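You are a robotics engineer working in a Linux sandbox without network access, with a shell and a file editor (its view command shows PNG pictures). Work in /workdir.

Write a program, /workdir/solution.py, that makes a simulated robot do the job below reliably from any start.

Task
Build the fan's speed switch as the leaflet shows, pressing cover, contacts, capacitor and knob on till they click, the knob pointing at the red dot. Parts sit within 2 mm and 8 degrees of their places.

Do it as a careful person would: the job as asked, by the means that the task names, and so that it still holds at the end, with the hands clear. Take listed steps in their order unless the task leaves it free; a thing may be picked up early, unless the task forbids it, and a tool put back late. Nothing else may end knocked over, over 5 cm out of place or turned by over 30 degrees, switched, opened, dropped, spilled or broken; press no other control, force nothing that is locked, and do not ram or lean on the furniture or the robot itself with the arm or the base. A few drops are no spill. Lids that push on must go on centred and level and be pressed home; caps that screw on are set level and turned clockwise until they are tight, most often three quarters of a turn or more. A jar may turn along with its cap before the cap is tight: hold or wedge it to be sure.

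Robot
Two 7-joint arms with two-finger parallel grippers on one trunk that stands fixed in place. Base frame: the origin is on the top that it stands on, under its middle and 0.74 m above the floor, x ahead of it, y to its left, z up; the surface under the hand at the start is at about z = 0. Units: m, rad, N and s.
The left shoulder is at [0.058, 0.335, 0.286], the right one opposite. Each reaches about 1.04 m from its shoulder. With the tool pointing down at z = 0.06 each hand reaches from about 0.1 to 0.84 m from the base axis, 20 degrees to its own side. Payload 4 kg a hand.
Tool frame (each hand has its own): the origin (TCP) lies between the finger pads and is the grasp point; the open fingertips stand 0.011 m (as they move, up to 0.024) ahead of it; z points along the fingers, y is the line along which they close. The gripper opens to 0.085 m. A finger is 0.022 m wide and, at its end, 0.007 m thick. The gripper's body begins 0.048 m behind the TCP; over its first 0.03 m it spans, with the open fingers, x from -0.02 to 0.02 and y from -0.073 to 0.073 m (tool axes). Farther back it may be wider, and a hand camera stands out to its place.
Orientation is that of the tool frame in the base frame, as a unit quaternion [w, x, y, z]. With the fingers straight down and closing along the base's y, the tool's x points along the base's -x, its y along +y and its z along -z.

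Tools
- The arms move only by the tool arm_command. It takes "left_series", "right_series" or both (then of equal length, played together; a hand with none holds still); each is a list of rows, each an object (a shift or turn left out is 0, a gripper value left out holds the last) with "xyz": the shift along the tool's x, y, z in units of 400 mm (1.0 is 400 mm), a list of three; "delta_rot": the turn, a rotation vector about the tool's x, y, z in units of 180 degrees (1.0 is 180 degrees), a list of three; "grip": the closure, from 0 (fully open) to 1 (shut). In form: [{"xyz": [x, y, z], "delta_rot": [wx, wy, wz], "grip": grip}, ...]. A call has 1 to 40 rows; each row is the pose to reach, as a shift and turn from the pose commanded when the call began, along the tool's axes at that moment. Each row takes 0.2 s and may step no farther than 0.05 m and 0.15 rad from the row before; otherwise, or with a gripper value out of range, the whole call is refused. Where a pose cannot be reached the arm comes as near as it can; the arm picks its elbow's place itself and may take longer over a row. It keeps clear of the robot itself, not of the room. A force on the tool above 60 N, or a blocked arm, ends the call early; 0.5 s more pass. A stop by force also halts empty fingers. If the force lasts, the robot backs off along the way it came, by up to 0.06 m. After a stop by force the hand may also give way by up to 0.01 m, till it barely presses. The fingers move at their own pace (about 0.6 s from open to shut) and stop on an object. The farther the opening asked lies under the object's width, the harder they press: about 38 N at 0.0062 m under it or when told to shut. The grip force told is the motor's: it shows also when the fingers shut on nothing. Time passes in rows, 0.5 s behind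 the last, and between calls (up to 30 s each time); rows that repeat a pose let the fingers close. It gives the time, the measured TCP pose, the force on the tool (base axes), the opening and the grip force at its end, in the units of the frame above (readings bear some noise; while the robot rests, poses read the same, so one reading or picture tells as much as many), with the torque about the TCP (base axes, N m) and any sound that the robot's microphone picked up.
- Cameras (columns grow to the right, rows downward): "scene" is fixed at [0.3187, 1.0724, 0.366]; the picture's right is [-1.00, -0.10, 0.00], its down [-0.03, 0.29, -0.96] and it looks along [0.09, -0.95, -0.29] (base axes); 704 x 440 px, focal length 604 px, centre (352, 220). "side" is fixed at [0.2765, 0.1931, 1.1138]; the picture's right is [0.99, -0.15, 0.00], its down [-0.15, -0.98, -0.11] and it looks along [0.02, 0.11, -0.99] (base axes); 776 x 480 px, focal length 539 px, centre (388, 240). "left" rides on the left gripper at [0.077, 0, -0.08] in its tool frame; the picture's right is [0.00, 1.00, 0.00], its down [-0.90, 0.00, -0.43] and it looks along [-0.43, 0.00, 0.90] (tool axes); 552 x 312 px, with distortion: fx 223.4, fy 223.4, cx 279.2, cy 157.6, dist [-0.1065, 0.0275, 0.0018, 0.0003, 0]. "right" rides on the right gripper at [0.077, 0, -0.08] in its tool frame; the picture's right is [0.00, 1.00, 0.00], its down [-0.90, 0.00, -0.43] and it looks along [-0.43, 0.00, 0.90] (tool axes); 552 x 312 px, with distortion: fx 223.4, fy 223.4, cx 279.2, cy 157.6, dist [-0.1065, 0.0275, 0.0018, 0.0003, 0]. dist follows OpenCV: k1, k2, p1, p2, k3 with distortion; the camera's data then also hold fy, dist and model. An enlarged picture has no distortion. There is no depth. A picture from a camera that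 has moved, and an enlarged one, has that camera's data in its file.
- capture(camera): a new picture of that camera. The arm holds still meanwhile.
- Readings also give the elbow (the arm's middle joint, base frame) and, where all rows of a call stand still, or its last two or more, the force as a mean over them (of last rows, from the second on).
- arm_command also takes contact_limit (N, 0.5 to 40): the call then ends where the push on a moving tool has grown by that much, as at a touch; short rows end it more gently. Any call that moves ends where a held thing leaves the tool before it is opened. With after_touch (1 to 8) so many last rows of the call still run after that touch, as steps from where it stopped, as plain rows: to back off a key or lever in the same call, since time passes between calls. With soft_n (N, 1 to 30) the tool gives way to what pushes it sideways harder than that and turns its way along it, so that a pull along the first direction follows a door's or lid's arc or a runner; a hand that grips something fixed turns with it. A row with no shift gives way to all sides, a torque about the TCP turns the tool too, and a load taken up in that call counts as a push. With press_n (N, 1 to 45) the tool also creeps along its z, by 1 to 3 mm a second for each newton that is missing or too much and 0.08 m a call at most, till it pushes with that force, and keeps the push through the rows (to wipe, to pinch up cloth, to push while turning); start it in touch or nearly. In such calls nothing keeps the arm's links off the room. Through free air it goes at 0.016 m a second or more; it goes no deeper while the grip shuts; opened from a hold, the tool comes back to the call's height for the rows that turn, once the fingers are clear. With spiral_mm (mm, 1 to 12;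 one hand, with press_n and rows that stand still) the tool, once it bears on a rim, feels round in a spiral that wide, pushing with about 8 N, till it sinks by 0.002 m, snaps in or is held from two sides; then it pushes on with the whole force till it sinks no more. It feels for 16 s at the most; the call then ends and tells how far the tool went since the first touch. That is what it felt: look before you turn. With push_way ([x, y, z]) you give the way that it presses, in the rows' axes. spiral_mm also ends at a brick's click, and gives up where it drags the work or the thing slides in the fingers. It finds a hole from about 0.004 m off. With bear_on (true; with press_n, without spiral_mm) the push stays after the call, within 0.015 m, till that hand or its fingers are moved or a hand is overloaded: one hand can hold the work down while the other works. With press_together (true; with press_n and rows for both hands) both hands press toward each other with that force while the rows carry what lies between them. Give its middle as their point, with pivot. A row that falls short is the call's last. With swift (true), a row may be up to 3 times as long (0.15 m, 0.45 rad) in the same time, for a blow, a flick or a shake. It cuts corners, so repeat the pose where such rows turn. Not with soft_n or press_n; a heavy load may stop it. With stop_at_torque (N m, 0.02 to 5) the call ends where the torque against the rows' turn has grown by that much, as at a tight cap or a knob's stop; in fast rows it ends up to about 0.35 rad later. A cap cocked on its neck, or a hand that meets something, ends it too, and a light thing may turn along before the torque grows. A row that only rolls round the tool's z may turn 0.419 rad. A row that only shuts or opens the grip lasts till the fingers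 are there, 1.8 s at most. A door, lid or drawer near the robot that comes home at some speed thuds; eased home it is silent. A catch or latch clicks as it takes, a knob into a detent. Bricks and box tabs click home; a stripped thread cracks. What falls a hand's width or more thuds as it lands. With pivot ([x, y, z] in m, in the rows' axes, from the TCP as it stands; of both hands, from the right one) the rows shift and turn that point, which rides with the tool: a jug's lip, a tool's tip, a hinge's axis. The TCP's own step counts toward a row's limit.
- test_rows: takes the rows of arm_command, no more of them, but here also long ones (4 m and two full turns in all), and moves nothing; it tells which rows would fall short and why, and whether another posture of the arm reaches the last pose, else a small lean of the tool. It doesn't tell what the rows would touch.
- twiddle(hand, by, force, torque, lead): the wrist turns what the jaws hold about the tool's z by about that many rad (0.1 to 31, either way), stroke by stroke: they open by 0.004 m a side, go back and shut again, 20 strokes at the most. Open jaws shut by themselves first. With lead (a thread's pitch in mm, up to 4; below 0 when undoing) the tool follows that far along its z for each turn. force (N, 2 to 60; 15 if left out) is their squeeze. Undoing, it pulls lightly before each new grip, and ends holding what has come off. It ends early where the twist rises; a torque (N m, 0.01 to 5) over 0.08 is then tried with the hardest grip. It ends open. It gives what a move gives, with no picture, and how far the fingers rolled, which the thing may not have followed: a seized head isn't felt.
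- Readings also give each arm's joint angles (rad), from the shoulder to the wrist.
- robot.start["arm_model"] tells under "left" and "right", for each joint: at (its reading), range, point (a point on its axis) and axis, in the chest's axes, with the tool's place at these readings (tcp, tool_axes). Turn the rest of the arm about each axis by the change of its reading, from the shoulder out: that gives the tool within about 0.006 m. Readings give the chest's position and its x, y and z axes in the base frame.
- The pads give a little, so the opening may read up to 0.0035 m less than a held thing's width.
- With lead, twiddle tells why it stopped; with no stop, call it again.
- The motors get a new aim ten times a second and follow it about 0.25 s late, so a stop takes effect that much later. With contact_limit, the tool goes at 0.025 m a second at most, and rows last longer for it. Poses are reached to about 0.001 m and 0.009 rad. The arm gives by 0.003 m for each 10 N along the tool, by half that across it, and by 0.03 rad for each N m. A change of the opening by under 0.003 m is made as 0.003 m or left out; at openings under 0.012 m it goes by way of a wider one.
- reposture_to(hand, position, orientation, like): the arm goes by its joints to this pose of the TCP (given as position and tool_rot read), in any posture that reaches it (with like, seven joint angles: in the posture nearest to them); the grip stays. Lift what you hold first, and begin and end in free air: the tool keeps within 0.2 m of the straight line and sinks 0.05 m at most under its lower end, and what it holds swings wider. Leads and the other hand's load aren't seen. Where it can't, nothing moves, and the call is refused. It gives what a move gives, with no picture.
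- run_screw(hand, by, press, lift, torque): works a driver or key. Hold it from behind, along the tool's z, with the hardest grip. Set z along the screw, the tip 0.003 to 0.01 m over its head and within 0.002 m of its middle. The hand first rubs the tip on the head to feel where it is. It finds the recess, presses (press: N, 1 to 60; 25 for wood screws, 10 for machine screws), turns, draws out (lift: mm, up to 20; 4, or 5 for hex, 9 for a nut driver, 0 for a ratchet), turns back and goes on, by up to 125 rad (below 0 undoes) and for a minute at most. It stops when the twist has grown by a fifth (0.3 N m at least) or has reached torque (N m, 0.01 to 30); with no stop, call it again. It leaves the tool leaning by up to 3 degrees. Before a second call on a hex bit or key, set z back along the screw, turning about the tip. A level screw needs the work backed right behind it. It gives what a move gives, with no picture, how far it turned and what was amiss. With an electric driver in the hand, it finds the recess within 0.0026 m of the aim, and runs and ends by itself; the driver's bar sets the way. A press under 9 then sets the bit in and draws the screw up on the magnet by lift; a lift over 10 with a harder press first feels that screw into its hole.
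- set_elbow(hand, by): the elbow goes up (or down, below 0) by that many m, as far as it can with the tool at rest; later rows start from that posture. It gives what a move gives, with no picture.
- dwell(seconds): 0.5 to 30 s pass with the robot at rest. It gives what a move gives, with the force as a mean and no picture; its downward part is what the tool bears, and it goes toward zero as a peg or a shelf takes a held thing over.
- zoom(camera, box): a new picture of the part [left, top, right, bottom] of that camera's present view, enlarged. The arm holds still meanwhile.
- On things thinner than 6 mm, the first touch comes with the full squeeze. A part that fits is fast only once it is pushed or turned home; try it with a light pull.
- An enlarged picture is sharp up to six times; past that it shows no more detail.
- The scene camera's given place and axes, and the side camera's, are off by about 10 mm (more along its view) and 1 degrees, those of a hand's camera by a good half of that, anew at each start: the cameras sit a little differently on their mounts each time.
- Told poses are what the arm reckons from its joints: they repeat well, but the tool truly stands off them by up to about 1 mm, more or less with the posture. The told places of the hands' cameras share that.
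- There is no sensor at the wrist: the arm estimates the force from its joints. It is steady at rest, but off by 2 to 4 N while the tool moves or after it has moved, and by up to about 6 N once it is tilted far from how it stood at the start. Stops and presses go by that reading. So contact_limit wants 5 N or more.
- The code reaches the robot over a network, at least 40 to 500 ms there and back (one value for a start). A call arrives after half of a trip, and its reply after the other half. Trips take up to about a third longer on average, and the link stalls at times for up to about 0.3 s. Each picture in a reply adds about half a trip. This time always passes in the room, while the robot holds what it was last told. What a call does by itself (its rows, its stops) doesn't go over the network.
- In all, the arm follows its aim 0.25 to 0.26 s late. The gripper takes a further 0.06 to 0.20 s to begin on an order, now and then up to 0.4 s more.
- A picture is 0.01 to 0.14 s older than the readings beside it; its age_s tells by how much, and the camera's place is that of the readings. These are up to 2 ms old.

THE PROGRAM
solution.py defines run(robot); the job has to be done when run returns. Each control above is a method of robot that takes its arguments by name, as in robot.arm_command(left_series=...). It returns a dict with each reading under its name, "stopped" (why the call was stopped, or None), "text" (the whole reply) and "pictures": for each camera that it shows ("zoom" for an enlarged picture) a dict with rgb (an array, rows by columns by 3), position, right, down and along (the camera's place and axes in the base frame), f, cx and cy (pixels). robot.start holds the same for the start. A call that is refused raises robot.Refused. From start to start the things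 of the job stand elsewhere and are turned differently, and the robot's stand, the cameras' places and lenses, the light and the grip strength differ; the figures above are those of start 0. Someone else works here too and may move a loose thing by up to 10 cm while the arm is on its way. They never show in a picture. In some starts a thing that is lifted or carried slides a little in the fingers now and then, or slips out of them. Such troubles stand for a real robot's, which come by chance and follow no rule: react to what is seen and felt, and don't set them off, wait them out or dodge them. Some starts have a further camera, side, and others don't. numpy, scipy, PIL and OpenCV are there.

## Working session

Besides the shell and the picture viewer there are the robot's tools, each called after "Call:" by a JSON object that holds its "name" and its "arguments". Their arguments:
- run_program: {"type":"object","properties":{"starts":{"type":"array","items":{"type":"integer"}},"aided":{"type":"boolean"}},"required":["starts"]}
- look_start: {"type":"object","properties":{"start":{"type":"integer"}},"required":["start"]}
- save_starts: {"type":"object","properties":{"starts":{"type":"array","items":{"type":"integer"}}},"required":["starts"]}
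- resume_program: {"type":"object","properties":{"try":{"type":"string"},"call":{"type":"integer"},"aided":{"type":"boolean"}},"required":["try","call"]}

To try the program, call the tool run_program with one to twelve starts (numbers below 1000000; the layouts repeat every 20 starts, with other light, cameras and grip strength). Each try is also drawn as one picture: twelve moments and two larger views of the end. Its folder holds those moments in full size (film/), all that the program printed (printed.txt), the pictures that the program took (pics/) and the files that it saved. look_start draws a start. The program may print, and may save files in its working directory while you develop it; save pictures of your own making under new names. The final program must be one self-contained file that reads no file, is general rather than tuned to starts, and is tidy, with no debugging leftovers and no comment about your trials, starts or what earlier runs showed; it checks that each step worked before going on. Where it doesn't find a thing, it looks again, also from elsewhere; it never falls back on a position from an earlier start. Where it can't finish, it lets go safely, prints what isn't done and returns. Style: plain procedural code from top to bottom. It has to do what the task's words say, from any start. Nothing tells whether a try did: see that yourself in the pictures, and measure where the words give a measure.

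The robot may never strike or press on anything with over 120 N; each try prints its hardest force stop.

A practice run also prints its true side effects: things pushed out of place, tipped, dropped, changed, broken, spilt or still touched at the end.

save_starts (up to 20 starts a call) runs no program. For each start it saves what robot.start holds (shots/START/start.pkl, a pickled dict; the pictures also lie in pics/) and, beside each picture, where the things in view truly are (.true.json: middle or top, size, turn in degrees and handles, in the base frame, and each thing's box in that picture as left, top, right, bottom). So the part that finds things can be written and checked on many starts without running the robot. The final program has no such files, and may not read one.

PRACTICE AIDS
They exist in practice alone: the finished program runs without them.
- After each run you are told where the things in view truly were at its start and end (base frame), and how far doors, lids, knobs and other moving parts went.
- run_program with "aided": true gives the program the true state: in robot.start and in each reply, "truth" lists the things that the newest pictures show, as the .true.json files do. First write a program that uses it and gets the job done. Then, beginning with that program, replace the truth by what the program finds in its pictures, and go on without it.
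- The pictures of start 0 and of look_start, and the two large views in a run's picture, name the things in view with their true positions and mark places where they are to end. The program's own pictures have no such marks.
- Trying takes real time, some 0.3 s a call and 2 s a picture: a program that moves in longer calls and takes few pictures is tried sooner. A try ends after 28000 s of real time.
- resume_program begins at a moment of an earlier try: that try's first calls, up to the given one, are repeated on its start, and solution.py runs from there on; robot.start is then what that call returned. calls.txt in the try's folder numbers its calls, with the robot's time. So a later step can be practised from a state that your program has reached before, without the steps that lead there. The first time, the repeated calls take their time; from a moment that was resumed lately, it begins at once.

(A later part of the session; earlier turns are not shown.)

```bash
cd /workdir; cat src/p85_pick.py src/p87_fallen.py
```

```text
# ---------------------------------------------------------------- picking a part up

PITCHES, SLANTS = np.arange(-5, 6) * 0.11, (0, -0.12, 0.12, -0.24, 0.24)


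def tips_at(height, heading, pitch, gap):
    """The tool with the lowest edge of its fingertips at a height over the origin, pitched about the closing line."""
    R = turn((0, 0, heading)) @ DOWN @ turn((0, pitch, 0))
    return pose((height + 7 * MM * abs(np.sin(pitch))) * UP - finger_reach(gap) * R[:, 2], R)


def points_of(things):
    edges = np.concatenate([apply(T, shape['edges']) for shape, T in things])
    return np.linspace(edges[:, 0], edges[:, 1], 10).reshape(-1, 3)


def finger_room(T, gap, points):
    """How far the fingers at this gap stay from the points; below zero if they are in their way."""
    x, y, z = apply(inverse(T), points).T
    up = finger_reach(gap) - z
    back = gap / 2 + np.interp(up, np.array([3, 8, 26, 70]) * MM, np.array([6.6, 13.7, 13.8, 29]) * MM)
    return np.max([abs(x) - 11 * MM, gap / 2 - abs(y), abs(y) - back, -up], 0).min(initial=0.1)


def ways_to(poses, cost, **details):
    """For each arm that may reach these poses, an option with the details and its cost."""
    return [dict(details, hand=hand, poses=poses, cost=cost + 4 * (hand != now['hand'])
                 + sum(crowding(hand, T) + 0.3 * abs(wrist_roll(hand, T)) for T in poses))
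            for hand in HANDS if has_room(hand) and all(within_reach(hand, T) for T in poses)]


def choose(options, purpose):
    """The cheapest option that an arm can carry out. That arm takes over."""
    options = sorted(options, key=lambda option: option['cost'])
    for batch in (options[:6], options[6:24], options[24::3]):
        for option in sorted(batch, key=lambda option: option['hand'] != batch[0]['hand']):
            take_over(option['hand'])
            if reachable(option['hand'], *option['poses']):
                return option
    raise Trouble('no arm can reach to %s' % purpose)


def slanted(grip, slant, kind):
    """The grip leant sideways. Closing there, the fingers tip the part onto one edge and so square it to them."""
    hinge = pose((0, 0, kind['tip'] * MM))
    T = hinge @ pose(rotation=turn(slant * np.cross(grip[:3, 1], UP))) @ inverse(hinge) @ grip
    return raised(T, abs(slant) * kind['width'] / 2 * MM)


def is_hemmed_in(part):
    """Whether a loose neighbour stands where a finger has to go to take an oblong part by its middle."""
    kind, others = KINDS[part['kind']], [thing(known) for known in now['loose'] if known is not part]
    if not others or part['kind'] in ('spring', 'knob'):
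        return False
    grip = part['pose'] @ tips_at(kind['tip'] * MM, kind['grips'][0], 0, kind['width'] * MM)
    return finger_room(grip, (kind['width'] + 6) * MM, points_of(others)) < 1 * MM


def stances(part, tried):
    """The hand's slants that leave both fingers on the part, and for a long part that needs it, shifts along it."""
    kind = KINDS[part['kind']]
    slants = SLANTS if kind['period'] and not lies_on_foot(part) else (0,)
    found = [(slant, 0) for slant in slants if kind['tip'] + abs(slant) * kind['width'] < kind['size'][2] - 4]
    if not is_small(part['kind']) and (tried or is_hemmed_in(part)):
        found += [(0, side * along * MM) for side in (-1, 1) for along in range(6, 43, 4)]
    return found


def grip_options(part, step, tried):
    """The ways to take a part from where it lies to its place."""
    kind, goal = KINDS[part['kind']], now['foot'] @ seat_of(step)
    built = [(FITTINGS, now['foot']), *placed_things(now['foot'])]
    near = [thing(known) for known in now['loose'] if known is not part] + built
    near, built = [points[np.linalg.norm(points - T[:3, 3], axis=1) < 0.08]
                   for points, T in ((points_of(near), part['pose']), (points_of(built), goal))]
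    yaws = (0,) if kind['period'] else ALL_ROUND
    width, options = kind['width'] * MM, []
    for yaw, heading, pitch, (slant, along) in product(yaws, kind['grips'], PITCHES, stances(part, tried)):
        grip = shifted(tips_at(kind['tip'] * MM, heading, pitch, width), (along, 0, 0))
        approach = slanted(grip, slant, kind)
        start, end = turned(part['pose'], yaw) @ approach, goal @ grip
        gap = max((width + 12 * MM, width + 6 * MM), key=lambda gap: min(finger_room(start, gap, near), 2 * MM))
        rooms = np.array([finger_room(start, gap, near), finger_room(end, width + step['release'] * MM, built)])
        cost = 12 * abs(pitch) + 35 * abs(slant) + 100 * abs(along) + 3 * np.maximum(2 - rooms / MM, 0).sum()
        for old in tried:
            cost += 4 * max(0.0, start[:3, 0] @ old[:3, 0]) + 200 * max(0.0, 0.03 - np.linalg.norm((start - old)[:, 3]))
        options += ways_to([start, end], cost, yaw=yaw, grip=grip, approach=approach, gap=gap)
    return options


def holds(hand):
    """Whether the fingers are still held apart by the part."""
    return abs(opening(hand) - now['held']['width']) < 1.6 * MM


def pick_up(part, step, tried):
    """Takes the part in the fingers, and notes how it sits there."""
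    option = choose(grip_options(part, step, tried), 'take the %s to its place' % part['kind'])
    hand = option['hand']
    part['pose'] = turned(part['pose'], option['yaw'])
    forget(part)
    now['lost'][part['kind']].append(part['pose'][:3, 3])
    tried.append(option['poses'][0])
    travel(hand, option['poses'][0], option['gap'])
    tried.pop()
    quality = sight_part(hand, part, 5 * MM)
    start = part['pose'] @ option['approach']
    if feel_down(hand, start, 10) and tool_pose(hand)[2, 3] > start[2, 3] + 3 * MM:
        tried.append(start)
        raise Trouble('the fingers met something on their way down to the %s' % part['kind'])
    sight_part(hand, part, 2.5 * MM, quality * (0.6 if is_small(part['kind']) else 0.76))
    offset = (inverse(tool_pose(hand)) @ part['pose'] - inverse(option['approach']))[:3, 3]
    hold = shifted(inverse(option['grip']), offset * (1, 0, 1))
    set_fingers(hand, 0, touching=True)
    now['held'] = dict(kind=part['kind'], hold=hold, source=start @ hold, width=KINDS[part['kind']]['width'] * MM)
    if not holds(hand):
        tried.append(start)
        now['held'] = None
        set_fingers(hand, option['gap'], touching=True)
        raise Trouble('the fingers did not get hold of the %s' % part['kind'])
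    now['vacant'].append(now['lost'][part['kind']].pop())


def let_go(hand, by):
    now['held'] = None
    set_fingers(hand, opening(hand) + by, touching=True)
    lift_clear(hand)


def put_back(hand):
    """Sets the held part down where it was taken from."""
    source = now['held']['source'] @ inverse(now['held']['hold'])
    travel(hand, source)
    if not feel_down(hand, source, 8) and tool_pose(hand)[2, 3] > source[2, 3] + 3 * MM:
        raise Trouble('the %s cannot be set down' % now['held']['kind'])
    now['lost'][now['held']['kind']].append(source[:3, 3])
    let_go(hand, 8 * MM)


# ---------------------------------------------------------------- parts that have fallen or are hemmed in

TOPPLED = 0.6
# The tool's pitches before and after a toppled part is turned: back, the camera comes down; forward, the plug box.
TURNS = [pitches[::order] for pitches in ((-0.55, 0.85), (-0.6, 0.6), (-0.45, 0.75), (-0.3, 0.9)) for order in (1, -1)]
# The bulk of the hand, as boxes in the tool's axes: x from and to, half the width, and the z where each begins.
HAND_BOXES = ((-0.02, 0.02, 0.073, -0.048), (-0.056, 0.1, 0.045, -0.078))


def middle_of(kind):
    return KINDS[kind]['size'][2] / 2 * MM * UP


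def is_small(kind):
    return max(KINDS[kind]['size']) < 100


def resting(kind, rotation, place):
    """A part so turned, with its middle over a place and its lowest point at that place's height."""
    lowest = (KINDS[kind]['shape']['edges'] @ rotation[2]).min()
    return pose((*(place - rotation @ middle_of(kind))[:2], place[2] - lowest), rotation)


def stray_places(view, kind, parts, near):
    """The ground under patches of this kind's tints that nothing known accounts for: first those near, of its size."""
    known = [view['fingers'], *placed_things(now['foot']), *map(thing, parts)]
    if 'grey' in KINDS[kind]['tints']:
        known.append((FITTINGS, now['foot']))
    tints, free = tint_masks(view), (distance_to(silhouette(view, known)) > 5) & view['shown']
    width, depth, height = np.array(KINDS[kind]['size']) * MM
    places = []
    for patch in patches(tinted(tints, kind) & free):
        level = ground_level(view, tints, patch)
        misfit = abs(np.log(patch.sum() * MOSAIC_CELL ** 2 / (width * max(depth, height))))
        if level is not None and misfit < 1.8:
            spots = on_plane(view, np.argwhere(patch)[:, ::-1], level + min(depth, height) / 2)
            middle = (spots.min(0) + spots.max(0))[:2] / 2
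            places.append((misfit + 10 * np.linalg.norm(middle - near[:2]), np.r_[middle, level]))
    return [place for _, place in sorted(places, key=lambda entry: entry[0])]


def any_pose(views, kind, place):
    """The pose near a place that fits a part best to all the pictures, however it is turned, and its quality."""
    shape, size = KINDS[kind]['shape'], max(KINDS[kind]['size']) * MM
    step = np.clip(size / 14, 1.4 * MM, 3 * MM)
    faces = Rotation.create_group('O').as_matrix()
    rotations = [turn(yaw * UP) @ face for yaw in np.arange(0, np.pi / 2, 2 * step / size) for face in faces]
    if is_small(kind):
        rotations += list(Rotation.random(2000, 0).as_matrix())
        heights = np.arange(0, 9 * MM, step)
    else:
        rotations = [R for R in [*rotations, *Rotation.random(40000, 0).as_matrix()] if tilt_of(R) < TOPPLED]
        heights = np.arange(0, (DECK + 6) * MM, step) - place[2]
    guesses, span = [resting(kind, R, place) for R in rotations], 14 * MM + size / 5
    shifts = np.concatenate([grid((span, 0, 0), (0, span, 0), step) + z * UP for z in heights])
    scores = sum(edge_scores(view, shape, guesses, shifts, step, count=100) for view in views)
    built, fits = [(FITTINGS, now['foot']), *placed_things(now['foot'])], []
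    for i in np.argsort(-scores.max(1))[:24]:
        T, qualities = shifted(guesses[i], shifts[scores[i].argmax()]), []
        for play, view in product(step * np.array([1, 0.5, 0.25, 0.15]), views):
            reach = np.clip(play * view['f'] / project(view, place)[1], 1.5, 14)
            T, quality = refine(view, shape, T, T, np.repeat((play, 4 * play / size), 3), [view['fingers'], *built],
                                (reach, reach), 250)
            T = raised(T, max(0.0, resting(kind, T[:3, :3], place)[2, 3] + heights[0] - 1.5 * MM - T[2, 3]))
            qualities.append(quality)
        fits.append((T, np.mean(qualities[-len(views):])))
    return max(fits, key=lambda fit: fit[1])


def print_brightness(view, T):
    """How bright the capacitor's broad face toward the camera is high up, where its print stands."""
    side = np.sign(apply(inverse(T), view['camera'][:3, 3])[1])
    band = np.array([[(x, 10 * side, z) for x in range(-14, 15)] for z in range(19, 23)])
    return colours_at(view, apply(T, band * MM)).mean()


def settled(views, kind, T, level):
    """Decides what the edges leave open: which end is up, and whether a small part stands flat."""
    twin = T @ pose(2 * middle_of(kind), turn((np.pi, 0, 0)))
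    if kind == 'spring':
        T = min(T, twin, key=tilt_of)
    if kind == 'capacitor':
        T = max(T, twin, key=lambda P: sum(print_brightness(view, P) for view in views))
    if is_small(kind) and tilt_of(T) < 0.22:
        T = upright(*apply(T, middle_of(kind))[:2], level, yaw_of(T))
    return pointed(views[-1], kind, T)


def examine(kind, place):
    """The part of this kind that lies at a place, however it is turned, as seen from three sides. None if none does."""
    hand, views = now['hand'], []
    for _ in range(3):
        go_over(hand, place, 0.11, FULL_OPENING, elsewhere(*[heading_of(view['tool']) for view in views]))
        views.append(look_at(hand, [place + middle_of(kind)], (38 + max(KINDS[kind]['size']) / 3) * MM))
    T, quality = any_pose(views, kind, place)
    agreements = [tint_agreement(view, tinted(tint_masks(view), kind), dict(kind=kind, pose=T),
                                 silhouette(view, [view['fingers']])) for view in views]
    if quality * np.median(agreements) < 0.36:
        return None
    return dict(kind=kind, pose=settled(views, kind, T, place[2]), score=1.0)


def look_for_fallen(kind, place, *shunned):
    """Surveys a place. While a part of this kind is missing or in doubt, examines what might be it."""
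    before = [part['pose'][:3, 3] for part in now['loose']]
    view = survey(place, *shunned)
    sure = [part for part in now['loose']
            if part['score'] > 0.6 or any(np.linalg.norm(part['pose'][:3, 3] - old) < 3 * MM for old in before)]
    if sum(part['kind'] == kind for part in sure) >= wanted(kind):
        return
    for stray in stray_places(view, kind, sure, place)[:3]:
        part = examine(kind, stray)
        if part:
            middle = apply(part['pose'], middle_of(kind))
            now['loose'] = [part] + [known for known in now['loose']
                                     if np.linalg.norm((known['pose'][:3, 3] - middle)[:2]) > 10 * MM]
            return


def hand_room(T, gap, points):
    """How far the fingers stay from the points, or a third of that for the rest of the hand."""
    x, y, z = apply(inverse(T), points).T
    return min(finger_room(T, gap, points), *[np.max([low - x, x - high, abs(y) - half, z - front], 0).min() / 3
                                              for low, high, half, front in HAND_BOXES])


def wrist_strain(hand, T):
    """A cost for a leaning hand that rolls to the wrist's limit, or comes in line with its forearm and would flip."""
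    direction = bearing(hand, wrist_of(T))[1]
    outward = np.arcsin(T[:2, 2] @ (np.cos(direction), np.sin(direction)))
    return (50 * max(0.0, outward + 0.4 - elbow_up(hand, T)[5])
            + 30 * max(0.0, abs(wrist_roll(hand, T)) + np.linalg.norm(lean_of(T)) - 2.9))


def righting_grips(part):
    """The grips about which a part can be turned toward upright, or be moved as it lies.
    Each is the tool's pose, the fingers' gap, and the part's rotation afterwards."""
    kind, T = part['kind'], part['pose']
    width, depth, height = np.array(KINDS[kind]['size']) * MM
    middle = apply(T, (0.62 if kind in KEYS else 0.5) * height * UP)
    turns = [(0, 0)] + [np.array(ends) * min(1, tilt_of(T) / np.ptp(ends)) for ends in TURNS if tilt_of(T) > 0.1]
    for heading, (first, last) in product(np.arange(0, 2 * np.pi, np.pi / (12 if width == depth else 2)), turns):
        closing = T[:3, :3] @ turn(heading * UP)[:, 1]
        across = unit(np.cross(UP, closing))
        R = np.c_[across, closing, np.cross(across, closing)] @ turn((0, first, 0))
        righted = DOWN @ turn((0, last, 0)) @ R.T @ T[:3, :3]
        if abs(closing[2]) < 0.3 and tilt_of(righted) < tilt_of(T) - abs(last - first) + 0.3:
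            gap = np.hypot(width * np.sin(heading), depth * np.cos(heading)) + 8 * MM
            yield pose(middle - (finger_reach(gap) - MM) * R[:, 2], R), gap, righted


def set_aside_options(part, tried):
    """The ways to take a part to a free place of a tray. If it stays toppled, it is to lie along the bench."""
    points = points_of([(FOOT, now['foot']), *placed_things(now['foot']), *map(thing, now['loose'])])
    spots = [spot for spot in now['vacant']
             if abs(spot[2] - TRAY_FLOOR) < MM and np.linalg.norm(points - spot, axis=1).min() > 31 * MM]

    def awkward(T, gap):
        return (5 * lean_of(T) @ lean_of(T) + 3 * max(0.0, 3 - hand_room(T, gap, points) / MM)
                + 100 * max(0.0, depth_on_bench(wrist_of(T)) - 0.1))

    grips = [(awkward(start, gap) + 20 * abs(start[2, 1]) + 12 * tilt_of(righted)
              + sum(10 * max(0.0, 1 - np.linalg.norm(difference(old, start)[3:]) / 0.3) for old in tried),
              start, gap, righted) for start, gap, righted in righting_grips(part)
             if any(within_reach(hand, start) for hand in filter(has_room, HANDS))]
    grips, options = sorted(grips, key=lambda grip: grip[0])[:24], []
    for (cost, start, gap, righted), spot, yaw in product(grips, spots, ALL_ROUND):
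        goal = resting(part['kind'], turn(yaw * UP) @ righted, spot)
        end, crosswise = goal @ inverse(part['pose']) @ start, abs(goal[:3, 2] @ now['bench'][:3, 1])
        cost += awkward(end, gap) + 10 * np.linalg.norm(spot - start[:3, 3]) + 4 * crosswise
        options += ways_to([start, end], cost, gap=gap, goal=goal)
    for option in options:
        option['cost'] += sum(wrist_strain(option['hand'], T) for T in option['poses'])
    return options


def set_aside(part, tried):
    """Sets a small part down on a free place of a tray, turned toward upright as far as the hand has room."""
    kind = part['kind']
    forget(part)
    now['lost'][kind].append(part['pose'][:3, 3])
    option = choose(set_aside_options(part, tried), 'set the %s aside' % kind)
    hand, start = option['hand'], option['poses'][0]
    tried.append(start)
    travel(hand, start, option['gap'])
    feel_down(hand, start, 8)
    if tool_pose(hand)[2, 3] > start[2, 3] + max(3, min(KINDS[kind]['size']) / 4) * MM:
        raise Trouble('the fingers met something on their way down to the %s' % kind)
    set_fingers(hand, 0, touching=True)
    if opening(hand) < option['gap'] - 15 * MM:
        set_fingers(hand, option['gap'], touching=True)
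        raise Trouble('the fingers did not get hold of the %s' % kind)
    now['held'] = dict(kind=kind, hold=inverse(tool_pose(hand)) @ part['pose'], source=option['goal'],
                       width=opening(hand))
    now['lost'][kind].pop()
    put_back(hand)
```

```bash
cd /workdir; cat src/p95_run.py src/p90_fit.py src/p80_loose.py
```

```text
# ---------------------------------------------------------------- the job

def clear_hand():
    """Lifts the working hand, and puts back what it still holds. What it has lost is looked for under it."""
    hand = now['hand']
    for action in (lift_clear, put_back):
        if now['held'] and not holds(hand):
            now['lost'][now['held']['kind']].append(tool_pose(hand)[:3, 3])
            now.update(held=None, fallen=True)
        if now['held'] or action is lift_clear:
            action(hand)


def make_fast(step):
    """Checks the part that was set in, and presses it home if it is to snap. False if it isn't in its place."""
    if 'thumbs' not in step:
        return is_in_place(step, 0)
    if step['kind'] == 'knob':
        aim_knob(step)
    return now['snapped'] or (is_in_place(step, step['guided']) and press_home(step))


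def do_step(step):
    """Fetches the step's part, sets it in and presses it home; where something goes wrong, looks and tries anew."""
    kind, tried = step['kind'], []
    now.update(snapped=False, fallen=False)
    for attempt in range(10):
        now['fallen'] |= attempt > 1
        try:
            clear_hand()
            if step not in now['placed']:
                part = find_part(kind)
                if part is None:
                    break
                hindered = is_small(kind) and (is_hemmed_in(part) or len(tried) == 2)
                if tilt_of(part['pose']) > TOPPLED or (hindered and attempt < 6):
                    set_aside(part, tried)
                    tried.clear()
                    continue
                pick_up(part, step, tried)
                set_in(now['hand'], step)
                now['placed'].append(step)
            if make_fast(step):
                return
            now['placed'].remove(step)
            now['fallen'] = True
            if now['astray'] is None:
                now['lost'][kind].append(apply(now['foot'], seat_of(step)[:3, 3]))
            else:
                now['loose'].append(dict(kind=kind, pose=now['astray'], score=1.0))
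            raise Trouble('the %s is not in its place' % kind)
        except Trouble as trouble:
            print('Trying again: %s.' % trouble)
    raise Trouble('the %s could not be found or fitted' % kind)


def parts_amiss():
    """Looks the finished switch over, from a height that leaves the hand clear of it. Names what doesn't sit right."""
    hand = now['hand']
    go_over(hand, now['foot'][:3, 3], 0.15, FULL_OPENING)
    sight_foot(hand, STEPS[-1], 4 * MM)
    return [step['kind'] for step in STEPS if step['kind'] not in ('latch bar', 'spring') and not is_in_place(step, 0)]


def withdraw():
    """Leaves the work with empty fingers. What can't be put back is set down under the hand."""
    hand = now['hand']
    try:
        clear_hand()
    except Trouble:
        if now['held']:
            feel_down(hand, raised(now['aim'][hand], hanging(hand) - now['aim'][hand][2, 3]), 8)
            let_go(hand, 8 * MM)
    slide(hand, raised(now['aim'][hand], max(0.0, WAITING_HEIGHT - now['aim'][hand][2, 3])))


def run(robot):
    begin(robot)
    to_do = list(STEPS)
    try:
        set_out(robot)
        while to_do:
            do_step(to_do[0])
            del to_do[0]
        amiss = parts_amiss()
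        print('Not seen in place at the end: %s.' % ', '.join(amiss) if amiss else 'The speed switch is built.')
    except Trouble as trouble:
        print('Stopped: %s. Not done: %s.' % (trouble, ', '.join(step['kind'] for step in to_do) or 'the last look'))
    try:
        if now['hand']:
            withdraw()
    except Trouble as trouble:
        print('The hand could not withdraw: %s.' % trouble)


# ---------------------------------------------------------------- setting a part in

TILTS = (-0.4, -0.28, -0.16, 0.16, 0.28, 0.4)


def hold_in(view, kind, hold, gap):
    """The held part's pose in a picture and its quality. The more it has sunk or swung, the better it has to fit."""
    shape, tool = KINDS[kind]['shape'], view['tool']
    gripped, pad = tool @ hold, tool @ pose((0, 0, finger_reach(gap) - 5 * MM))
    fits = []
    for sunk, swings, spread in ((0, 0, 0.05 * MM), (1.2 * MM, 0, 0.6 * MM), (4 * MM, 10, 1 * MM)):
        guesses = [nudged(pad, (0, 0, 0, 0, 0.03 * k, 0)) @ inverse(pad) @ gripped for k in range(-swings, swings + 1)]
        shifts = grid(0.6 * MM * tool[:3, 0], 0.5 * MM * tool[:3, 1], 0.6 * MM)
        shifts = np.concatenate([shifts - z * UP for z in np.arange(0, 2 * sunk + 1e-6, 0.6 * MM)])
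        turns = abs(hold[:3, :3].T) @ (0.02, 0.03 if swings else 0.003, 0.02)
        spreads = np.r_[0.5 * MM, 0.5 * MM, spread, turns]
        fits += fits_of(view, shape, guesses, shifts, 0.6 * MM, spreads, [view['fingers']])

    def merit(fit):
        change = difference(gripped, fit[0])
        swung = abs((hold[:3, :3] @ change[3:])[1])
        return fit[1] - min(0.13, 0.04 * np.linalg.norm(change[:3]) / MM) - min(0.15, swung)
    return max(fits, key=merit)


def sight_held(hand):
    """Measures how the part sits in the fingers. If no such pose fits, it may be cocked or have slid up."""
    held, kind, gap = now['held'], now['held']['kind'], opening(hand)
    view = look_at(hand, corners_of(kind, tool_pose(hand) @ held['hold']), 6 * MM)
    T, quality = hold_in(view, kind, held['hold'], gap)
    if quality < 0.4:
        pad = pose((0, 0, finger_reach(gap) - 5 * MM))
        others = [nudged(pad, (0, 0, 0, roll, 0, 0)) @ inverse(pad) @ held['hold'] for roll in SLANTS[1:]]
        others += [raised(held['hold'], -rise * MM) for rise in (2.5, 5)]
        T, quality = max((hold_in(view, kind, hold, gap) for hold in others), key=lambda fit: fit[1])
        if quality < 0.55:
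            raise Trouble('the %s is not to be made out in the fingers' % kind)
    held['hold'] = inverse(view['tool']) @ pointed(view, kind, T)


def sight_foot(hand, step, span):
    """Measures the foot round the step's place. Tells whether it still stands about where it did."""
    margin = (25 + 0.6 * max(KINDS[step['kind']]['size'])) * MM
    view = look_at(hand, apply(now['foot'], np.array([step['place'], (0, 0, DECK)]) * MM), margin)
    T, quality = locate(view, FITTINGS, [now['foot']], grid((span, 0, 0), (0, span, 0), 0.6 * MM), 0.6 * MM,
                        (2 * MM, 2 * MM, 1 * MM, 0.002, 0.002, 0.01),
                        [view['fingers'], *held_things(hand), *placed_things(now['foot'])])
    if quality > 0.5:
        now['foot'] = upright(*T[:3, 3], yaw_of(T))
    return quality > 0.5


def tool_for(step, height):
    """The tool's pose that brings the held part to a height (mm) over its place."""
    return raised(now['foot'] @ seat_of(step), height * MM) @ inverse(now['held']['hold'])


def is_guided(hand, step):
    """Whether the held part has gone far enough down, without being pushed aside."""
    error = (tool_pose(hand) - tool_for(step, step['guided']))[:3, 3]
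    return now['snapped'] or (error[2] < 0 and np.linalg.norm(error[:2]) < 3.5 * MM)


def hover(hand, step):
    """Carries the held part to just over its guide, and measures both there."""
    for _ in range(3):
        travel(hand, tool_for(step, step['entry'] + 12))
        if sight_foot(hand, step, 4 * MM):
            if feel_down(hand, tool_for(step, step['entry'] + 5), 10):
                lift_clear(hand)
                sight_held(hand)
                continue
            sight_held(hand)
            if sight_foot(hand, step, 2 * MM):
                return
        find_foot(hand)
    raise Trouble('the %s could not be brought over its place' % step['kind'])


def set_in(hand, step):
    """Lowers the held part onto its place, feeling for it if it catches on the rim, and lets go."""
    hover(hand, step)
    feel_down(hand, tool_for(step, -0.5), 10, 2.5 * MM)
    if not is_guided(hand, step):
        press(hand, 12, -UP, spiral_mm=2.5)
    if not is_guided(hand, step):
        raise Trouble('the %s does not go in' % step['kind'])
    let_go(hand, step['release'] * MM)


def sits_right(hand, step, height):
    """Whether a picture from where the hand stands shows the part in its place, at most a height (mm) over it.
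    If it fits the picture clearly better beside its place, on its guide or tilted, that pose is noted."""
    seat, kind = now['foot'] @ seat_of(step), step['kind']
    shape, view = KINDS[kind]['shape'], look_at(hand, corners_of(kind, seat), 8 * MM)
    others = [view['fingers'], (FITTINGS, now['foot']), *placed_things(now['foot'], but=step)]
    T, quality = locate(view, shape, [raised(seat, z * MM) for z in np.arange(0, height + 0.1, 0.7)], np.zeros((1, 3)),
                        0.5 * MM, (0.1 * MM, 0.1 * MM, 1 * MM, 0.02, 0.02, 0.05), others)
    guesses = [raised(seat, z * MM) for z in np.linspace(0, min(step['entry'], 14), 5)]
    guesses += [nudged(guesses[2], (0, 0, 0, *tilt * axis, 0)) for axis in np.eye(2) for tilt in TILTS]
    astray, better = locate(view, shape, guesses, grid(8 * MM * seat[:3, 0], 8 * MM * seat[:3, 1], 0.7 * MM), 0.7 * MM,
                            (1 * MM, 1 * MM, 1 * MM, 0.04, 0.04, 0.05), others)
    (here, depth), (there, _) = [project(view, corners_of(kind, P)) for P in (T, astray)]
    apart = (np.linalg.norm(there - here, axis=1) * depth).mean() / view['f']
    if better > max(0.55, quality + 0.1) and apart > 1.2 * MM:
        now['astray'] = astray
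        return False
    error = abs(difference(seat, pointed(view, kind, T)))
    return quality > 0.42 and error[:2].max() < 1.5 * MM and error[2] < (height + 2) * MM and error[3:].max() < 0.12


def look_from(step, dislike):
    """Takes the working hand's camera to another side of the step's place, and measures the foot from there."""
    hand = now['hand']
    go_over(hand, apply(now['foot'], seat_of(step)[:3, 3]), 0.1, FULL_OPENING, dislike)
    if not sight_foot(hand, step, 4 * MM):
        find_foot(hand)
        sight_foot(hand, step, 4 * MM)


def is_in_place(step, height):
    """Whether the part is seen in its place, from one side or from two more. The bar shows that only from its side."""
    hand, headings, now['astray'] = now['hand'], [], None
    if step['kind'] == 'latch bar':
        look_from(step, lambda heading: abs(np.cos(heading - yaw_of(now['foot']))))
    while not sits_right(hand, step, height):
        if len(headings) == 2:
            return False
        headings.append(heading_of(now['aim'][hand]))
        look_from(step, elsewhere(*headings))
    return True


def thumbs_on(step, heading, pitch):
    """The tool with its fingertips on the middle of the part's top, in the foot's axes."""
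    T = tips_at(KINDS[step['kind']]['size'][2] * MM, heading, pitch, step['thumbs'] * MM)
    return seat_of(step) @ shifted(T, 7 * MM * np.sign(T[2, 0].round(2)) * T[:3, 0] * (1, 1, 0))


def press_home(step):
    """Presses on the part's top with the fingertips, harder and harder, till it snaps in. False if no part is there."""
    options = []
    for heading in FRONT_AND_BACK if step['thumbs'] else FRONT_AND_BACK + SIDES:
        for pitch in PITCHES if heading in FRONT_AND_BACK else (0,):
            T = now['foot'] @ thumbs_on(step, heading, pitch)
            options += ways_to([T], 60 * abs(pitch) + effort(now['hand'], now['aim'][now['hand']], T),
                               thumbs=thumbs_on(step, heading, pitch))
    option = choose(options, 'press the %s home' % step['kind'])
    hand = option['hand']
    travel(hand, now['foot'] @ option['thumbs'], step['thumbs'] * MM)
    if not sight_foot(hand, step, 4 * MM):
        find_foot(hand)
        raise Trouble('the foot is not where it was')
    if not feel_down(hand, raised(now['foot'] @ option['thumbs'], -8 * MM), 7, 3.5 * MM):
        return False
    for force in (16, 24, 30, 35, 40, 45):
        if not now['snapped']:
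            press(hand, force, -give(hand))
    if not now['snapped']:
        send(hand, [shifted(now['aim'][hand], -give(hand) * (55 - load(hand)))] * 4, touching=True)
    lift_clear(hand)
    if not now['snapped']:
        raise Trouble('the %s does not snap in' % step['kind'])
    return True


def aim_knob(step):
    """Turns the knob, while it is still loose on its shaft, till it is seen to point at the red dot."""
    for _ in range(3):
        hand = now['hand']
        sight_foot(hand, step, 4 * MM)
        seat = now['foot'] @ seat_of(step)
        view = look_at(hand, corners_of('knob', seat), 8 * MM)
        T, quality = locate(view, KINDS['knob']['shape'], [raised(seat, z * MM) for z in range(step['guided'])],
                            np.zeros((1, 3)), 0.5 * MM, (0.3 * MM, 0.3 * MM, 1 * MM, 0.001, 0.001, 0.001),
                            [view['fingers']])
        if quality < 0.42 or abs(pointer_turn(view, T)) < 0.045 or now['snapped']:
            return
        pick_up(dict(kind='knob', pose=pointed(view, 'knob', T)), step, [])
        hand, hold = now['hand'], now['held']['hold']
        goal = upright(*(now['aim'][hand] @ hold)[:3, 3], yaw_of(seat)) @ inverse(hold)
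        slide(hand, goal, touching=True, stop_at_torque=0.3)
        let_go(hand, step['release'] * MM)


def hand_for(place):
    """The hand that is to look at a place: the working one, unless the other reaches it better."""
    def awkward(hand):
        return max(0.0, abs(bearing(hand, place)[0] - 0.42) - 0.18) + 0.02 * (hand != now['hand'])
    return min(filter(has_room, HANDS), key=awkward, default=now['hand'])


def survey(place, *shunned):
    """Looks at a square of the table, and notes the loose parts that lie there now. Gives the mosaic.
    A part that isn't seen again may be hidden by a neighbour, and stays noted while one of its kind is missing."""
    hand = hand_for(place)
    take_over(hand)
    go_over(hand, place, gap=FULL_OPENING, dislike=elsewhere(*shunned))
    view = mosaic(hand, place, 0.15)
    found = parts_in(view)
    missing = [kind for kind in KINDS if sum(new['kind'] == kind for new in found) < wanted(kind)]
    now['loose'] = found + [part for part in now['loose'] if part['kind'] in missing
                            and all(np.linalg.norm(part['pose'][:2, 3] - new['pose'][:2, 3]) > 0.01 for new in found)]
    return view


def lies_on_foot(part):
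    return part['pose'][2, 3] > DECK / 2 * MM


def best_known(kind, least):
    """The surest loose part of this kind, or first one that lies on the foot; None if none scores enough."""
    known = [part for part in now['loose'] if part['kind'] == kind and part['score'] > least]
    if not known:
        return None
    part = max(known, key=lambda part: part['score'] + lies_on_foot(part))
    if KINDS[kind]['period'] == np.pi and np.cos(yaw_of(part['pose']) - yaw_of(now['bench'])) < 0:
        part['pose'] = turned(part['pose'], np.pi)
    return part


def find_part(kind):
    """A loose part of this kind, or None. Looks where something is expected, then all round from other sides."""
    while now['lost'][kind] or (now['unseen'] and not best_known(kind, 0.46)):
        place = (now['lost'][kind] or now['unseen']).pop()
        if now['fallen']:
            look_for_fallen(kind, place)
        else:
            survey(place)
    ring = [apply(now['bench'], (x, y, 0)) for y in (0, -0.18, 0.12) for x in (0, -0.22, 0.22, -0.42, 0.42)]
    for place in [*now['trays'], *ring]:
        if best_known(kind, 0):
            break
        try:
            now['fallen'] = True
            look_for_fallen(kind, place, heading_of(now['aim'][now['hand']]))
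        except Trouble:
            continue
    return best_known(kind, 0)


def forget(part):
    now['loose'] = [known for known in now['loose'] if known is not part]


def sight_part(hand, part, span, least=0.0):
    """Measures a loose part from where the hand stands, and gives the fit's quality. A long part is sought farther."""
    kind, T = part['kind'], part['pose']
    along = span * (1 + KINDS[kind]['size'][0] / 60) * T[:3, 0]
    view = look_at(hand, np.r_[corners_of(kind, T) + along, corners_of(kind, T) - along], span)
    guesses = [turned(T, yaw) for yaw in (0, -0.02, 0.02, -0.04, 0.04, -0.06, 0.06)]
    T, quality = locate(view, KINDS[kind]['shape'], guesses, grid(along, span * T[:3, 1], 0.6 * MM), 0.6 * MM,
                        ON_GROUND, [view['fingers'], (FITTINGS, now['foot']), *placed_things(now['foot'])])
    if quality < max(0.42, least):
        raise Trouble('the %s is not where it was' % kind)
    part['pose'] = pointed(view, kind, T)
    return quality
```

```bash
cd /workdir; cat src/p10_base.py src/p50_arm.py
```

```text
"""Builds the fan's speed switch: latch bar, springs, keys, cover, contacts, capacitor, knob.

Parts are found by fitting the edges of simple 3D shapes to the hand cameras' pictures. Each part is
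measured again in the fingers, together with the fan foot, before it is set in its place.
Poses are 4x4 matrices in metres; shapes are drawn in millimetres, with the origin under their middle.
"""
from itertools import product

import cv2
import numpy as np
from scipy.optimize import least_squares
from scipy.spatial.transform import Rotation

MM = 0.001
UP = np.array([0.0, 0.0, 1.0])


# ---------------------------------------------------------------- poses

def wrap(angle):
    return (angle + np.pi) % (2 * np.pi) - np.pi


def unit(v):
    return v / np.maximum(np.linalg.norm(v, axis=-1, keepdims=True), 1e-12)


def pose(position=(0, 0, 0), rotation=np.eye(3)):
    T = np.eye(4)
    T[:3, :3], T[:3, 3] = rotation, position
    return T


def turn(vector):
    return Rotation.from_rotvec(vector).as_matrix()


def turn_of(rotation):
    return Rotation.from_matrix(rotation[:3, :3]).as_rotvec()


def upright(x, y, z, yaw):
    return pose((x, y, z), turn((0, 0, yaw)))


def yaw_of(T):
    return np.arctan2(T[1, 0] - T[0, 1], T[0, 0] + T[1, 1])


def tilt_of(T):
    return np.arccos(np.clip(T[2, 2], -1, 1))


def inverse(T):
    return pose(-T[:3, :3].T @ T[:3, 3], T[:3, :3].T)


def apply(T, points):
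    return np.asarray(points) @ T[:3, :3].T + T[:3, 3]


def shifted(T, shift):
    return pose(T[:3, 3] + shift, T[:3, :3])


def raised(T, height):
    return shifted(T, height * UP)


def turned(T, yaw):
    return T @ upright(0, 0, 0, yaw)


def nudged(T, step):
    """T moved by a shift and a turn (six numbers) in its own axes."""
    return T @ pose(step[:3], turn(step[3:]))


def difference(A, B):
    """The six numbers that nudge A onto B."""
    D = inverse(A) @ B
    return np.r_[D[:3, 3], turn_of(D)]


# ---------------------------------------------------------------- the arms

HANDS = ('left', 'right')
UPPER_ARM, FOREARM, WRIST_TO_TCP, SHOULDER_HEIGHT = 0.4208, 0.3143, 0.3095, 0.286
FULL_OPENING, TOOL_GIVE, JOINT_STIFFNESS = 0.085, 0.34 * MM, 1500
DOWN = np.diag([-1.0, 1.0, -1.0])
CAMERA_BODY, WRIST = (0.08, 0, -0.085), (0, 0, -WRIST_TO_TCP)
CLEAR_HEIGHT, WAITING_REACH, WAITING_HEIGHT = 0.075, 0.27, 0.2

now = {}


class Trouble(Exception):
    """Something that keeps the present attempt from going on."""


def begin(robot):
    now.clear()
    now.update(robot=robot, hand=None, held=None, snapped=False, fallen=False, placed=[], loose=[], vacant=[],
               lost={kind: [] for kind in KINDS}, calibrated=set(), aim={}, settled={}, base={}, lens={}, mount={},
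               tone={})
    for hand in HANDS:
        take_reading(hand, robot.start)
        now['base'][hand] = np.array(robot.start['arm_model'][hand]['point'][0][:2])
        now['lens'][hand] = robot.start['pictures'][hand]
        now['mount'][hand] = inverse(tool_pose(hand)) @ told_pose(now['lens'][hand])
        now['tone'][hand] = np.log(TRAY_COLOUR)


def ask(control, **arguments):
    """Calls one of the robot's controls, and listens for a part that snaps in."""
    try:
        reply = getattr(now['robot'], control)(**arguments)
    except now['robot'].Refused as refusal:
        raise Trouble('%s was refused: %s' % (control, refusal))
    now['snapped'] |= any(text.startswith('heard') and ('snap' in text or 'click' in text)
                          for text in reply['text'].split('\n'))
    return reply


def take_reading(hand, reading):
    """Notes a reply after which the commanded pose is the measured one."""
    now['reading'] = reading
    now['aim'][hand], now['settled'][hand] = tool_pose(hand), 0


def other(hand):
    return HANDS[1 - HANDS.index(hand)]


def tool_pose(hand):
    w, x, y, z = now['reading'][hand + '_tool_rot']
    return pose(now['reading'][hand + '_position'], Rotation.from_quat([x, y, z, w]).as_matrix())


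def opening(hand):
    return now['reading'][hand + '_opening']


def held_things(hand):
    return [(KINDS[now['held']['kind']]['shape'], tool_pose(hand) @ now['held']['hold'])] if now['held'] else []


def hanging(hand):
    """How far the fingers, or the part in them, reach under the TCP."""
    lows = [apply(T, shape['edges'])[..., 2].min() for shape, T in held_things(hand)]
    return max([0.025] + [tool_pose(hand)[2, 3] - low for low in lows])


def pointing_down(position, heading, lean=(0, 0)):
    """The tool down, with its camera looking toward the heading; lean is a turn about the base's x and y."""
    return pose(position, turn((*lean, 0)) @ turn((0, 0, heading)) @ DOWN)


def heading_of(T):
    return yaw_of(T[:3, :3] @ DOWN)


def lean_of(T):
    return turn_of(T[:3, :3] @ DOWN @ turn((0, 0, -heading_of(T))))[:2]


def wrist_of(T):
    return apply(T, WRIST)


def bearing(hand, position):
    """Distance and direction of a place from the arm's base."""
    x, y = np.asarray(position)[:2] - now['base'][hand]
    return np.hypot(x, y), np.arctan2(y, x)


def around(hand, distance, direction):
    return now['base'][hand] + distance * np.array([np.cos(direction), np.sin(direction)])


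def wrist_roll(hand, T):
    return wrap(heading_of(T) - bearing(hand, wrist_of(T))[1] - np.pi)


def stretch(hand, T):
    """The distance from the shoulder to the wrist."""
    return np.linalg.norm(wrist_of(T) - (*now['base'][hand], SHOULDER_HEIGHT))


def elbow_up(hand, T):
    """The joint angles that hold an upright tool at T with the elbow straight up."""
    out, direction = bearing(hand, wrist_of(T))
    elbow = np.arccos(min(1.0, (stretch(hand, T) ** 2 - UPPER_ARM ** 2 - FOREARM ** 2) / (2 * UPPER_ARM * FOREARM)))
    shoulder = (np.arctan2(out, wrist_of(T)[2] - SHOULDER_HEIGHT)
                - np.arctan2(FOREARM * np.sin(elbow), UPPER_ARM + FOREARM * np.cos(elbow)))
    sign = -1 if hand == 'left' else 1
    return np.array([sign * direction, shoulder, 0, elbow, 0, np.pi - shoulder - elbow, sign * wrist_roll(hand, T)])


def upright_elbow(hand, T):
    """Where that elbow stands."""
    shoulder = elbow_up(hand, T)[1]
    return np.r_[around(hand, UPPER_ARM * np.sin(shoulder), bearing(hand, wrist_of(T))[1]),
                 SHOULDER_HEIGHT + UPPER_ARM * np.cos(shoulder)]


def depth_on_bench(point):
    """How far a point lies behind the middle of the work, toward the leaflet and the wall."""
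    return apply(inverse(now['bench']), (point[0], point[1], 0))[1]


def near_shelf(elbow):
    """How far a raised elbow stands behind the middle of the work. Soon behind it begins the shelf on the wall."""
    return depth_on_bench(elbow) if elbow[2] > 0.58 else -1.0


def rows_to(hand, poses):
    """Rows that lead through the poses. Their turns count on past half a circle."""
    rows, last = [], np.zeros(3)
    for T in poses:
        shift, vector = difference(now['aim'][hand], T).reshape(2, 3)
        last = min((vector + k * 2 * np.pi * unit(vector) for k in (0, -1, 1)), key=lambda v: np.linalg.norm(v - last))
        rows.append({'xyz': (shift / 0.4).tolist(), 'delta_rot': (last / np.pi).tolist()})
    return rows


def send(hand, poses, gap=None, touching=False, **options):
    """Plays the poses as rows, with the fingers at gap. Tells why the call stopped, if it did."""
    rows = rows_to(hand, poses)
    if gap is not None:
        rows[0]['grip'] = float(np.clip(1 - gap / FULL_OPENING, 0, 1))
    now['reading'] = reading = ask('arm_command', **{hand + '_series': rows}, **options)
    error = difference(poses[-1], tool_pose(hand))
    if reading['stopped'] or 'press_n' in options:
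        take_reading(hand, reading)
    elif touching:
        now['aim'][hand] = poses[-1]
    else:
        # The commanded pose isn't told, and the joints move in small steps: average it from the readings.
        strayed = np.linalg.norm(error[:3]) > 2.5 * MM or np.linalg.norm(error[3:]) > 0.02
        now['settled'][hand] = 1 if strayed else min(now['settled'][hand] + 1, 10)
        now['aim'][hand] = nudged(poses[-1], error / now['settled'][hand])
    return reading['stopped']


def line(start, goal, pace=0.03):
    step = difference(start, goal)
    count = int(max(np.linalg.norm(step[:3]) / pace, np.linalg.norm(step[3:]) / 0.12)) + 1
    return [nudged(start, step * (i + 1) / count) for i in range(count)]


def slide(hand, goal, pace=0.02, **options):
    """A short straight move."""
    return send(hand, line(now['aim'][hand], goal, pace) + [goal], **options)


def feel_down(hand, goal, force, pace=0.005):
    """Goes over the goal and down to it, or until the push has grown by the force. Tells whether it was stopped."""
    over = raised(goal, now['aim'][hand][2, 3] - goal[2, 3])
    poses = line(now['aim'][hand], over, 0.005) + [over]
    poses += line(over, goal, max(pace, (over - goal)[2, 3] / 25)) + [goal]
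    stopped = send(hand, poses, contact_limit=force, touching=True)
    if stopped:
        now['aim'][hand] = raised(goal, tool_pose(hand)[2, 3] - goal[2, 3])
    return bool(stopped)


def give(hand):
    """How the tool gives way to each newton from below: upward, and outward as the shoulder and the elbow yield."""
    levers = tool_pose(hand)[:3, 3] - np.array([(*now['base'][hand], SHOULDER_HEIGHT), now['reading'][hand + '_elbow']])
    return TOOL_GIVE * UP + np.cross(np.cross(levers, UP), levers).sum(0) / JOINT_STIFFNESS


def load(hand):
    return max(0.0, now['reading'][hand + '_ft_force'][2])


def press(hand, force, way, **options):
    """Creeps the given way till the tool pushes with the force."""
    T = now['aim'][hand]
    if not send(hand, [T] * 5, press_n=force, push_way=(unit(way) @ T[:3, :3]).tolist(), **options):
        now['aim'][hand] = shifted(now['aim'][hand], -give(hand) * load(hand))


def set_fingers(hand, gap, touching=False):
    send(hand, [now['aim'][hand]] * 2, gap=gap, touching=touching)


def lift_clear(hand):
    T = now['aim'][hand]
    if T[2, 3] < CLEAR_HEIGHT + hanging(hand) - 2 * MM:
        slide(hand, raised(T, CLEAR_HEIGHT + hanging(hand) - T[2, 3]), 0.01)


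def kept_off(point, centre, distance):
    """The shift that takes a point out to at least that distance from an upright axis."""
    away = np.r_[point[:2] - centre, 0]
    return max(0.0, distance - np.linalg.norm(away)) * unit(away)


def swing(hand, start, goal):
    """The way between two poses that keeps off the robot's columns and within the wrist's range of roll."""
    stations = [np.r_[T[:3, 3], lean_of(T), wrist_roll(hand, T)] for T in (start, goal)]
    length = max(np.linalg.norm((goal - start)[:2, 3]), 0.1 * abs(stations[1][5] - stations[0][5]))
    guards = [(point, centre, ample) for point, ample in (((0, 0, 0), 0.19), (CAMERA_BODY, 0.16))
              for centre in (np.zeros(2), now['base'][other(hand)])] + [(WRIST, now['base'][hand], 0.26)]
    directions = [bearing(hand, end)[1] for end in stations]
    if np.ptp(directions) > 2:
        stations.insert(1, np.r_[around(hand, 0.35, np.mean(directions)), np.mean(stations, 0)[2:]])

    def pose_of(values):
        direction = bearing(hand, wrist_of(pointing_down(values[:3], 0, values[3:5])))[1]
        return pointing_down(values[:3], direction + np.pi + values[5], values[3:5])

    def pose_at(share):
        values = np.array([np.interp(share, np.linspace(0, 1, len(stations)), row) for row in np.transpose(stations)])
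        for point, centre, ample in guards:
            first, last = [np.linalg.norm(apply(T, point)[:2] - centre) for T in (start, goal)]
            least = min(ample, first + 0.5 * length * share, last + 0.5 * length * (1 - share))
            values[:3] += kept_off(apply(pose_of(values), point), centre, least)
        return pose_of(values)

    shares = np.linspace(0, 1, 41)
    samples = [pose_at(share) for share in shares]
    steps = np.array([difference(A, B) for A, B in zip(samples, samples[1:])])
    rows = np.maximum(np.linalg.norm(steps[:, :3], axis=1) / 0.035, np.linalg.norm(steps[:, 3:], axis=1) / 0.13)
    rows = np.r_[0, np.cumsum(rows + 1e-6)]
    return [pose_at(share) for share in np.interp(np.linspace(0, rows[-1], int(rows[-1]) + 2)[1:], rows, shares)]


def route(hand, start, goal):
    """Up and across to over the goal."""
    over = [raised(T, max(0.0, CLEAR_HEIGHT + hanging(hand) - T[2, 3])) for T in (start, goal)]
    up = line(start, over[0], 0.02) + [over[0]] if over[0][2, 3] > start[2, 3] else []
    return up + swing(hand, *over)


def reachable(hand, *goals):
    """Whether the arm could go to these poses, one after the other."""
    poses, start = [], now['aim'][hand]
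    for goal in goals:
        way = route(hand, start, goal)
        poses += way[::-(len(way) // 18 + 1)][::-1] + [goal]
        start = goal
    try:
        return 'every row is in reach' in ask('test_rows', **{hand + '_series': rows_to(hand, poses)})['text']
    except Trouble:
        return False


def elbow_aside(hand):
    """How far the elbow stands out of the upright plane through the shoulder and the wrist."""
    out, direction = bearing(hand, now['reading'][hand + '_elbow'])
    return abs(out * np.sin(direction - bearing(hand, wrist_of(tool_pose(hand)))[1]))


def elbow_height(hand):
    return now['reading'][hand + '_elbow'][2]


def move_elbow(hand, height):
    take_reading(hand, ask('set_elbow', hand=hand, by=height - elbow_height(hand)))


def travel(hand, goal, gap=None):
    """Goes to the goal, or to a clear height over it. Keeps the elbow upright: aside it would meet the furniture."""
    poses = route(hand, now['aim'][hand], goal)
    rows = 6 if max(near_shelf(upright_elbow(hand, T)) for T in poses) > -0.03 else 13
    for part in np.array_split(np.array(poses), len(poses) // rows + 1):
        if send(hand, [*part, part[-1]], gap=gap):
            raise Trouble('a move was stopped: %s' % now['reading']['stopped'])
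        if np.linalg.norm(difference(part[-1], tool_pose(hand))[:3]) > 5 * MM:
            raise Trouble('the %s arm does not reach its goal' % hand)
        elbow = now['reading'][hand + '_elbow']
        if elbow_aside(hand) > 0.07 or near_shelf(elbow) > max(0.0, near_shelf(upright_elbow(hand, part[-1]))) + 0.012:
            move_elbow(hand, elbow[2] + 0.1)


def stand_upright(hand):
    """Takes the posture with the elbow straight up, where the tool stands."""
    T = now['aim'][hand]
    T = pointing_down(T[:3, 3], bearing(hand, T[:3, 3])[1] + np.pi + np.clip(wrist_roll(hand, T), -2.5, 2.5))
    if abs(elbow_up(hand, T) - now['reading'][hand + '_joint angles']).max() > 0.5:
        x, y, z, w = Rotation.from_matrix(T[:3, :3]).as_quat().tolist()
        take_reading(hand, ask('reposture_to', hand=hand, position=T[:3, 3].tolist(), orientation=[w, x, y, z],
                               like=elbow_up(hand, T).tolist()))
        if now['reading']['stopped']:
            raise Trouble('the %s elbow could not be raised' % hand)
```

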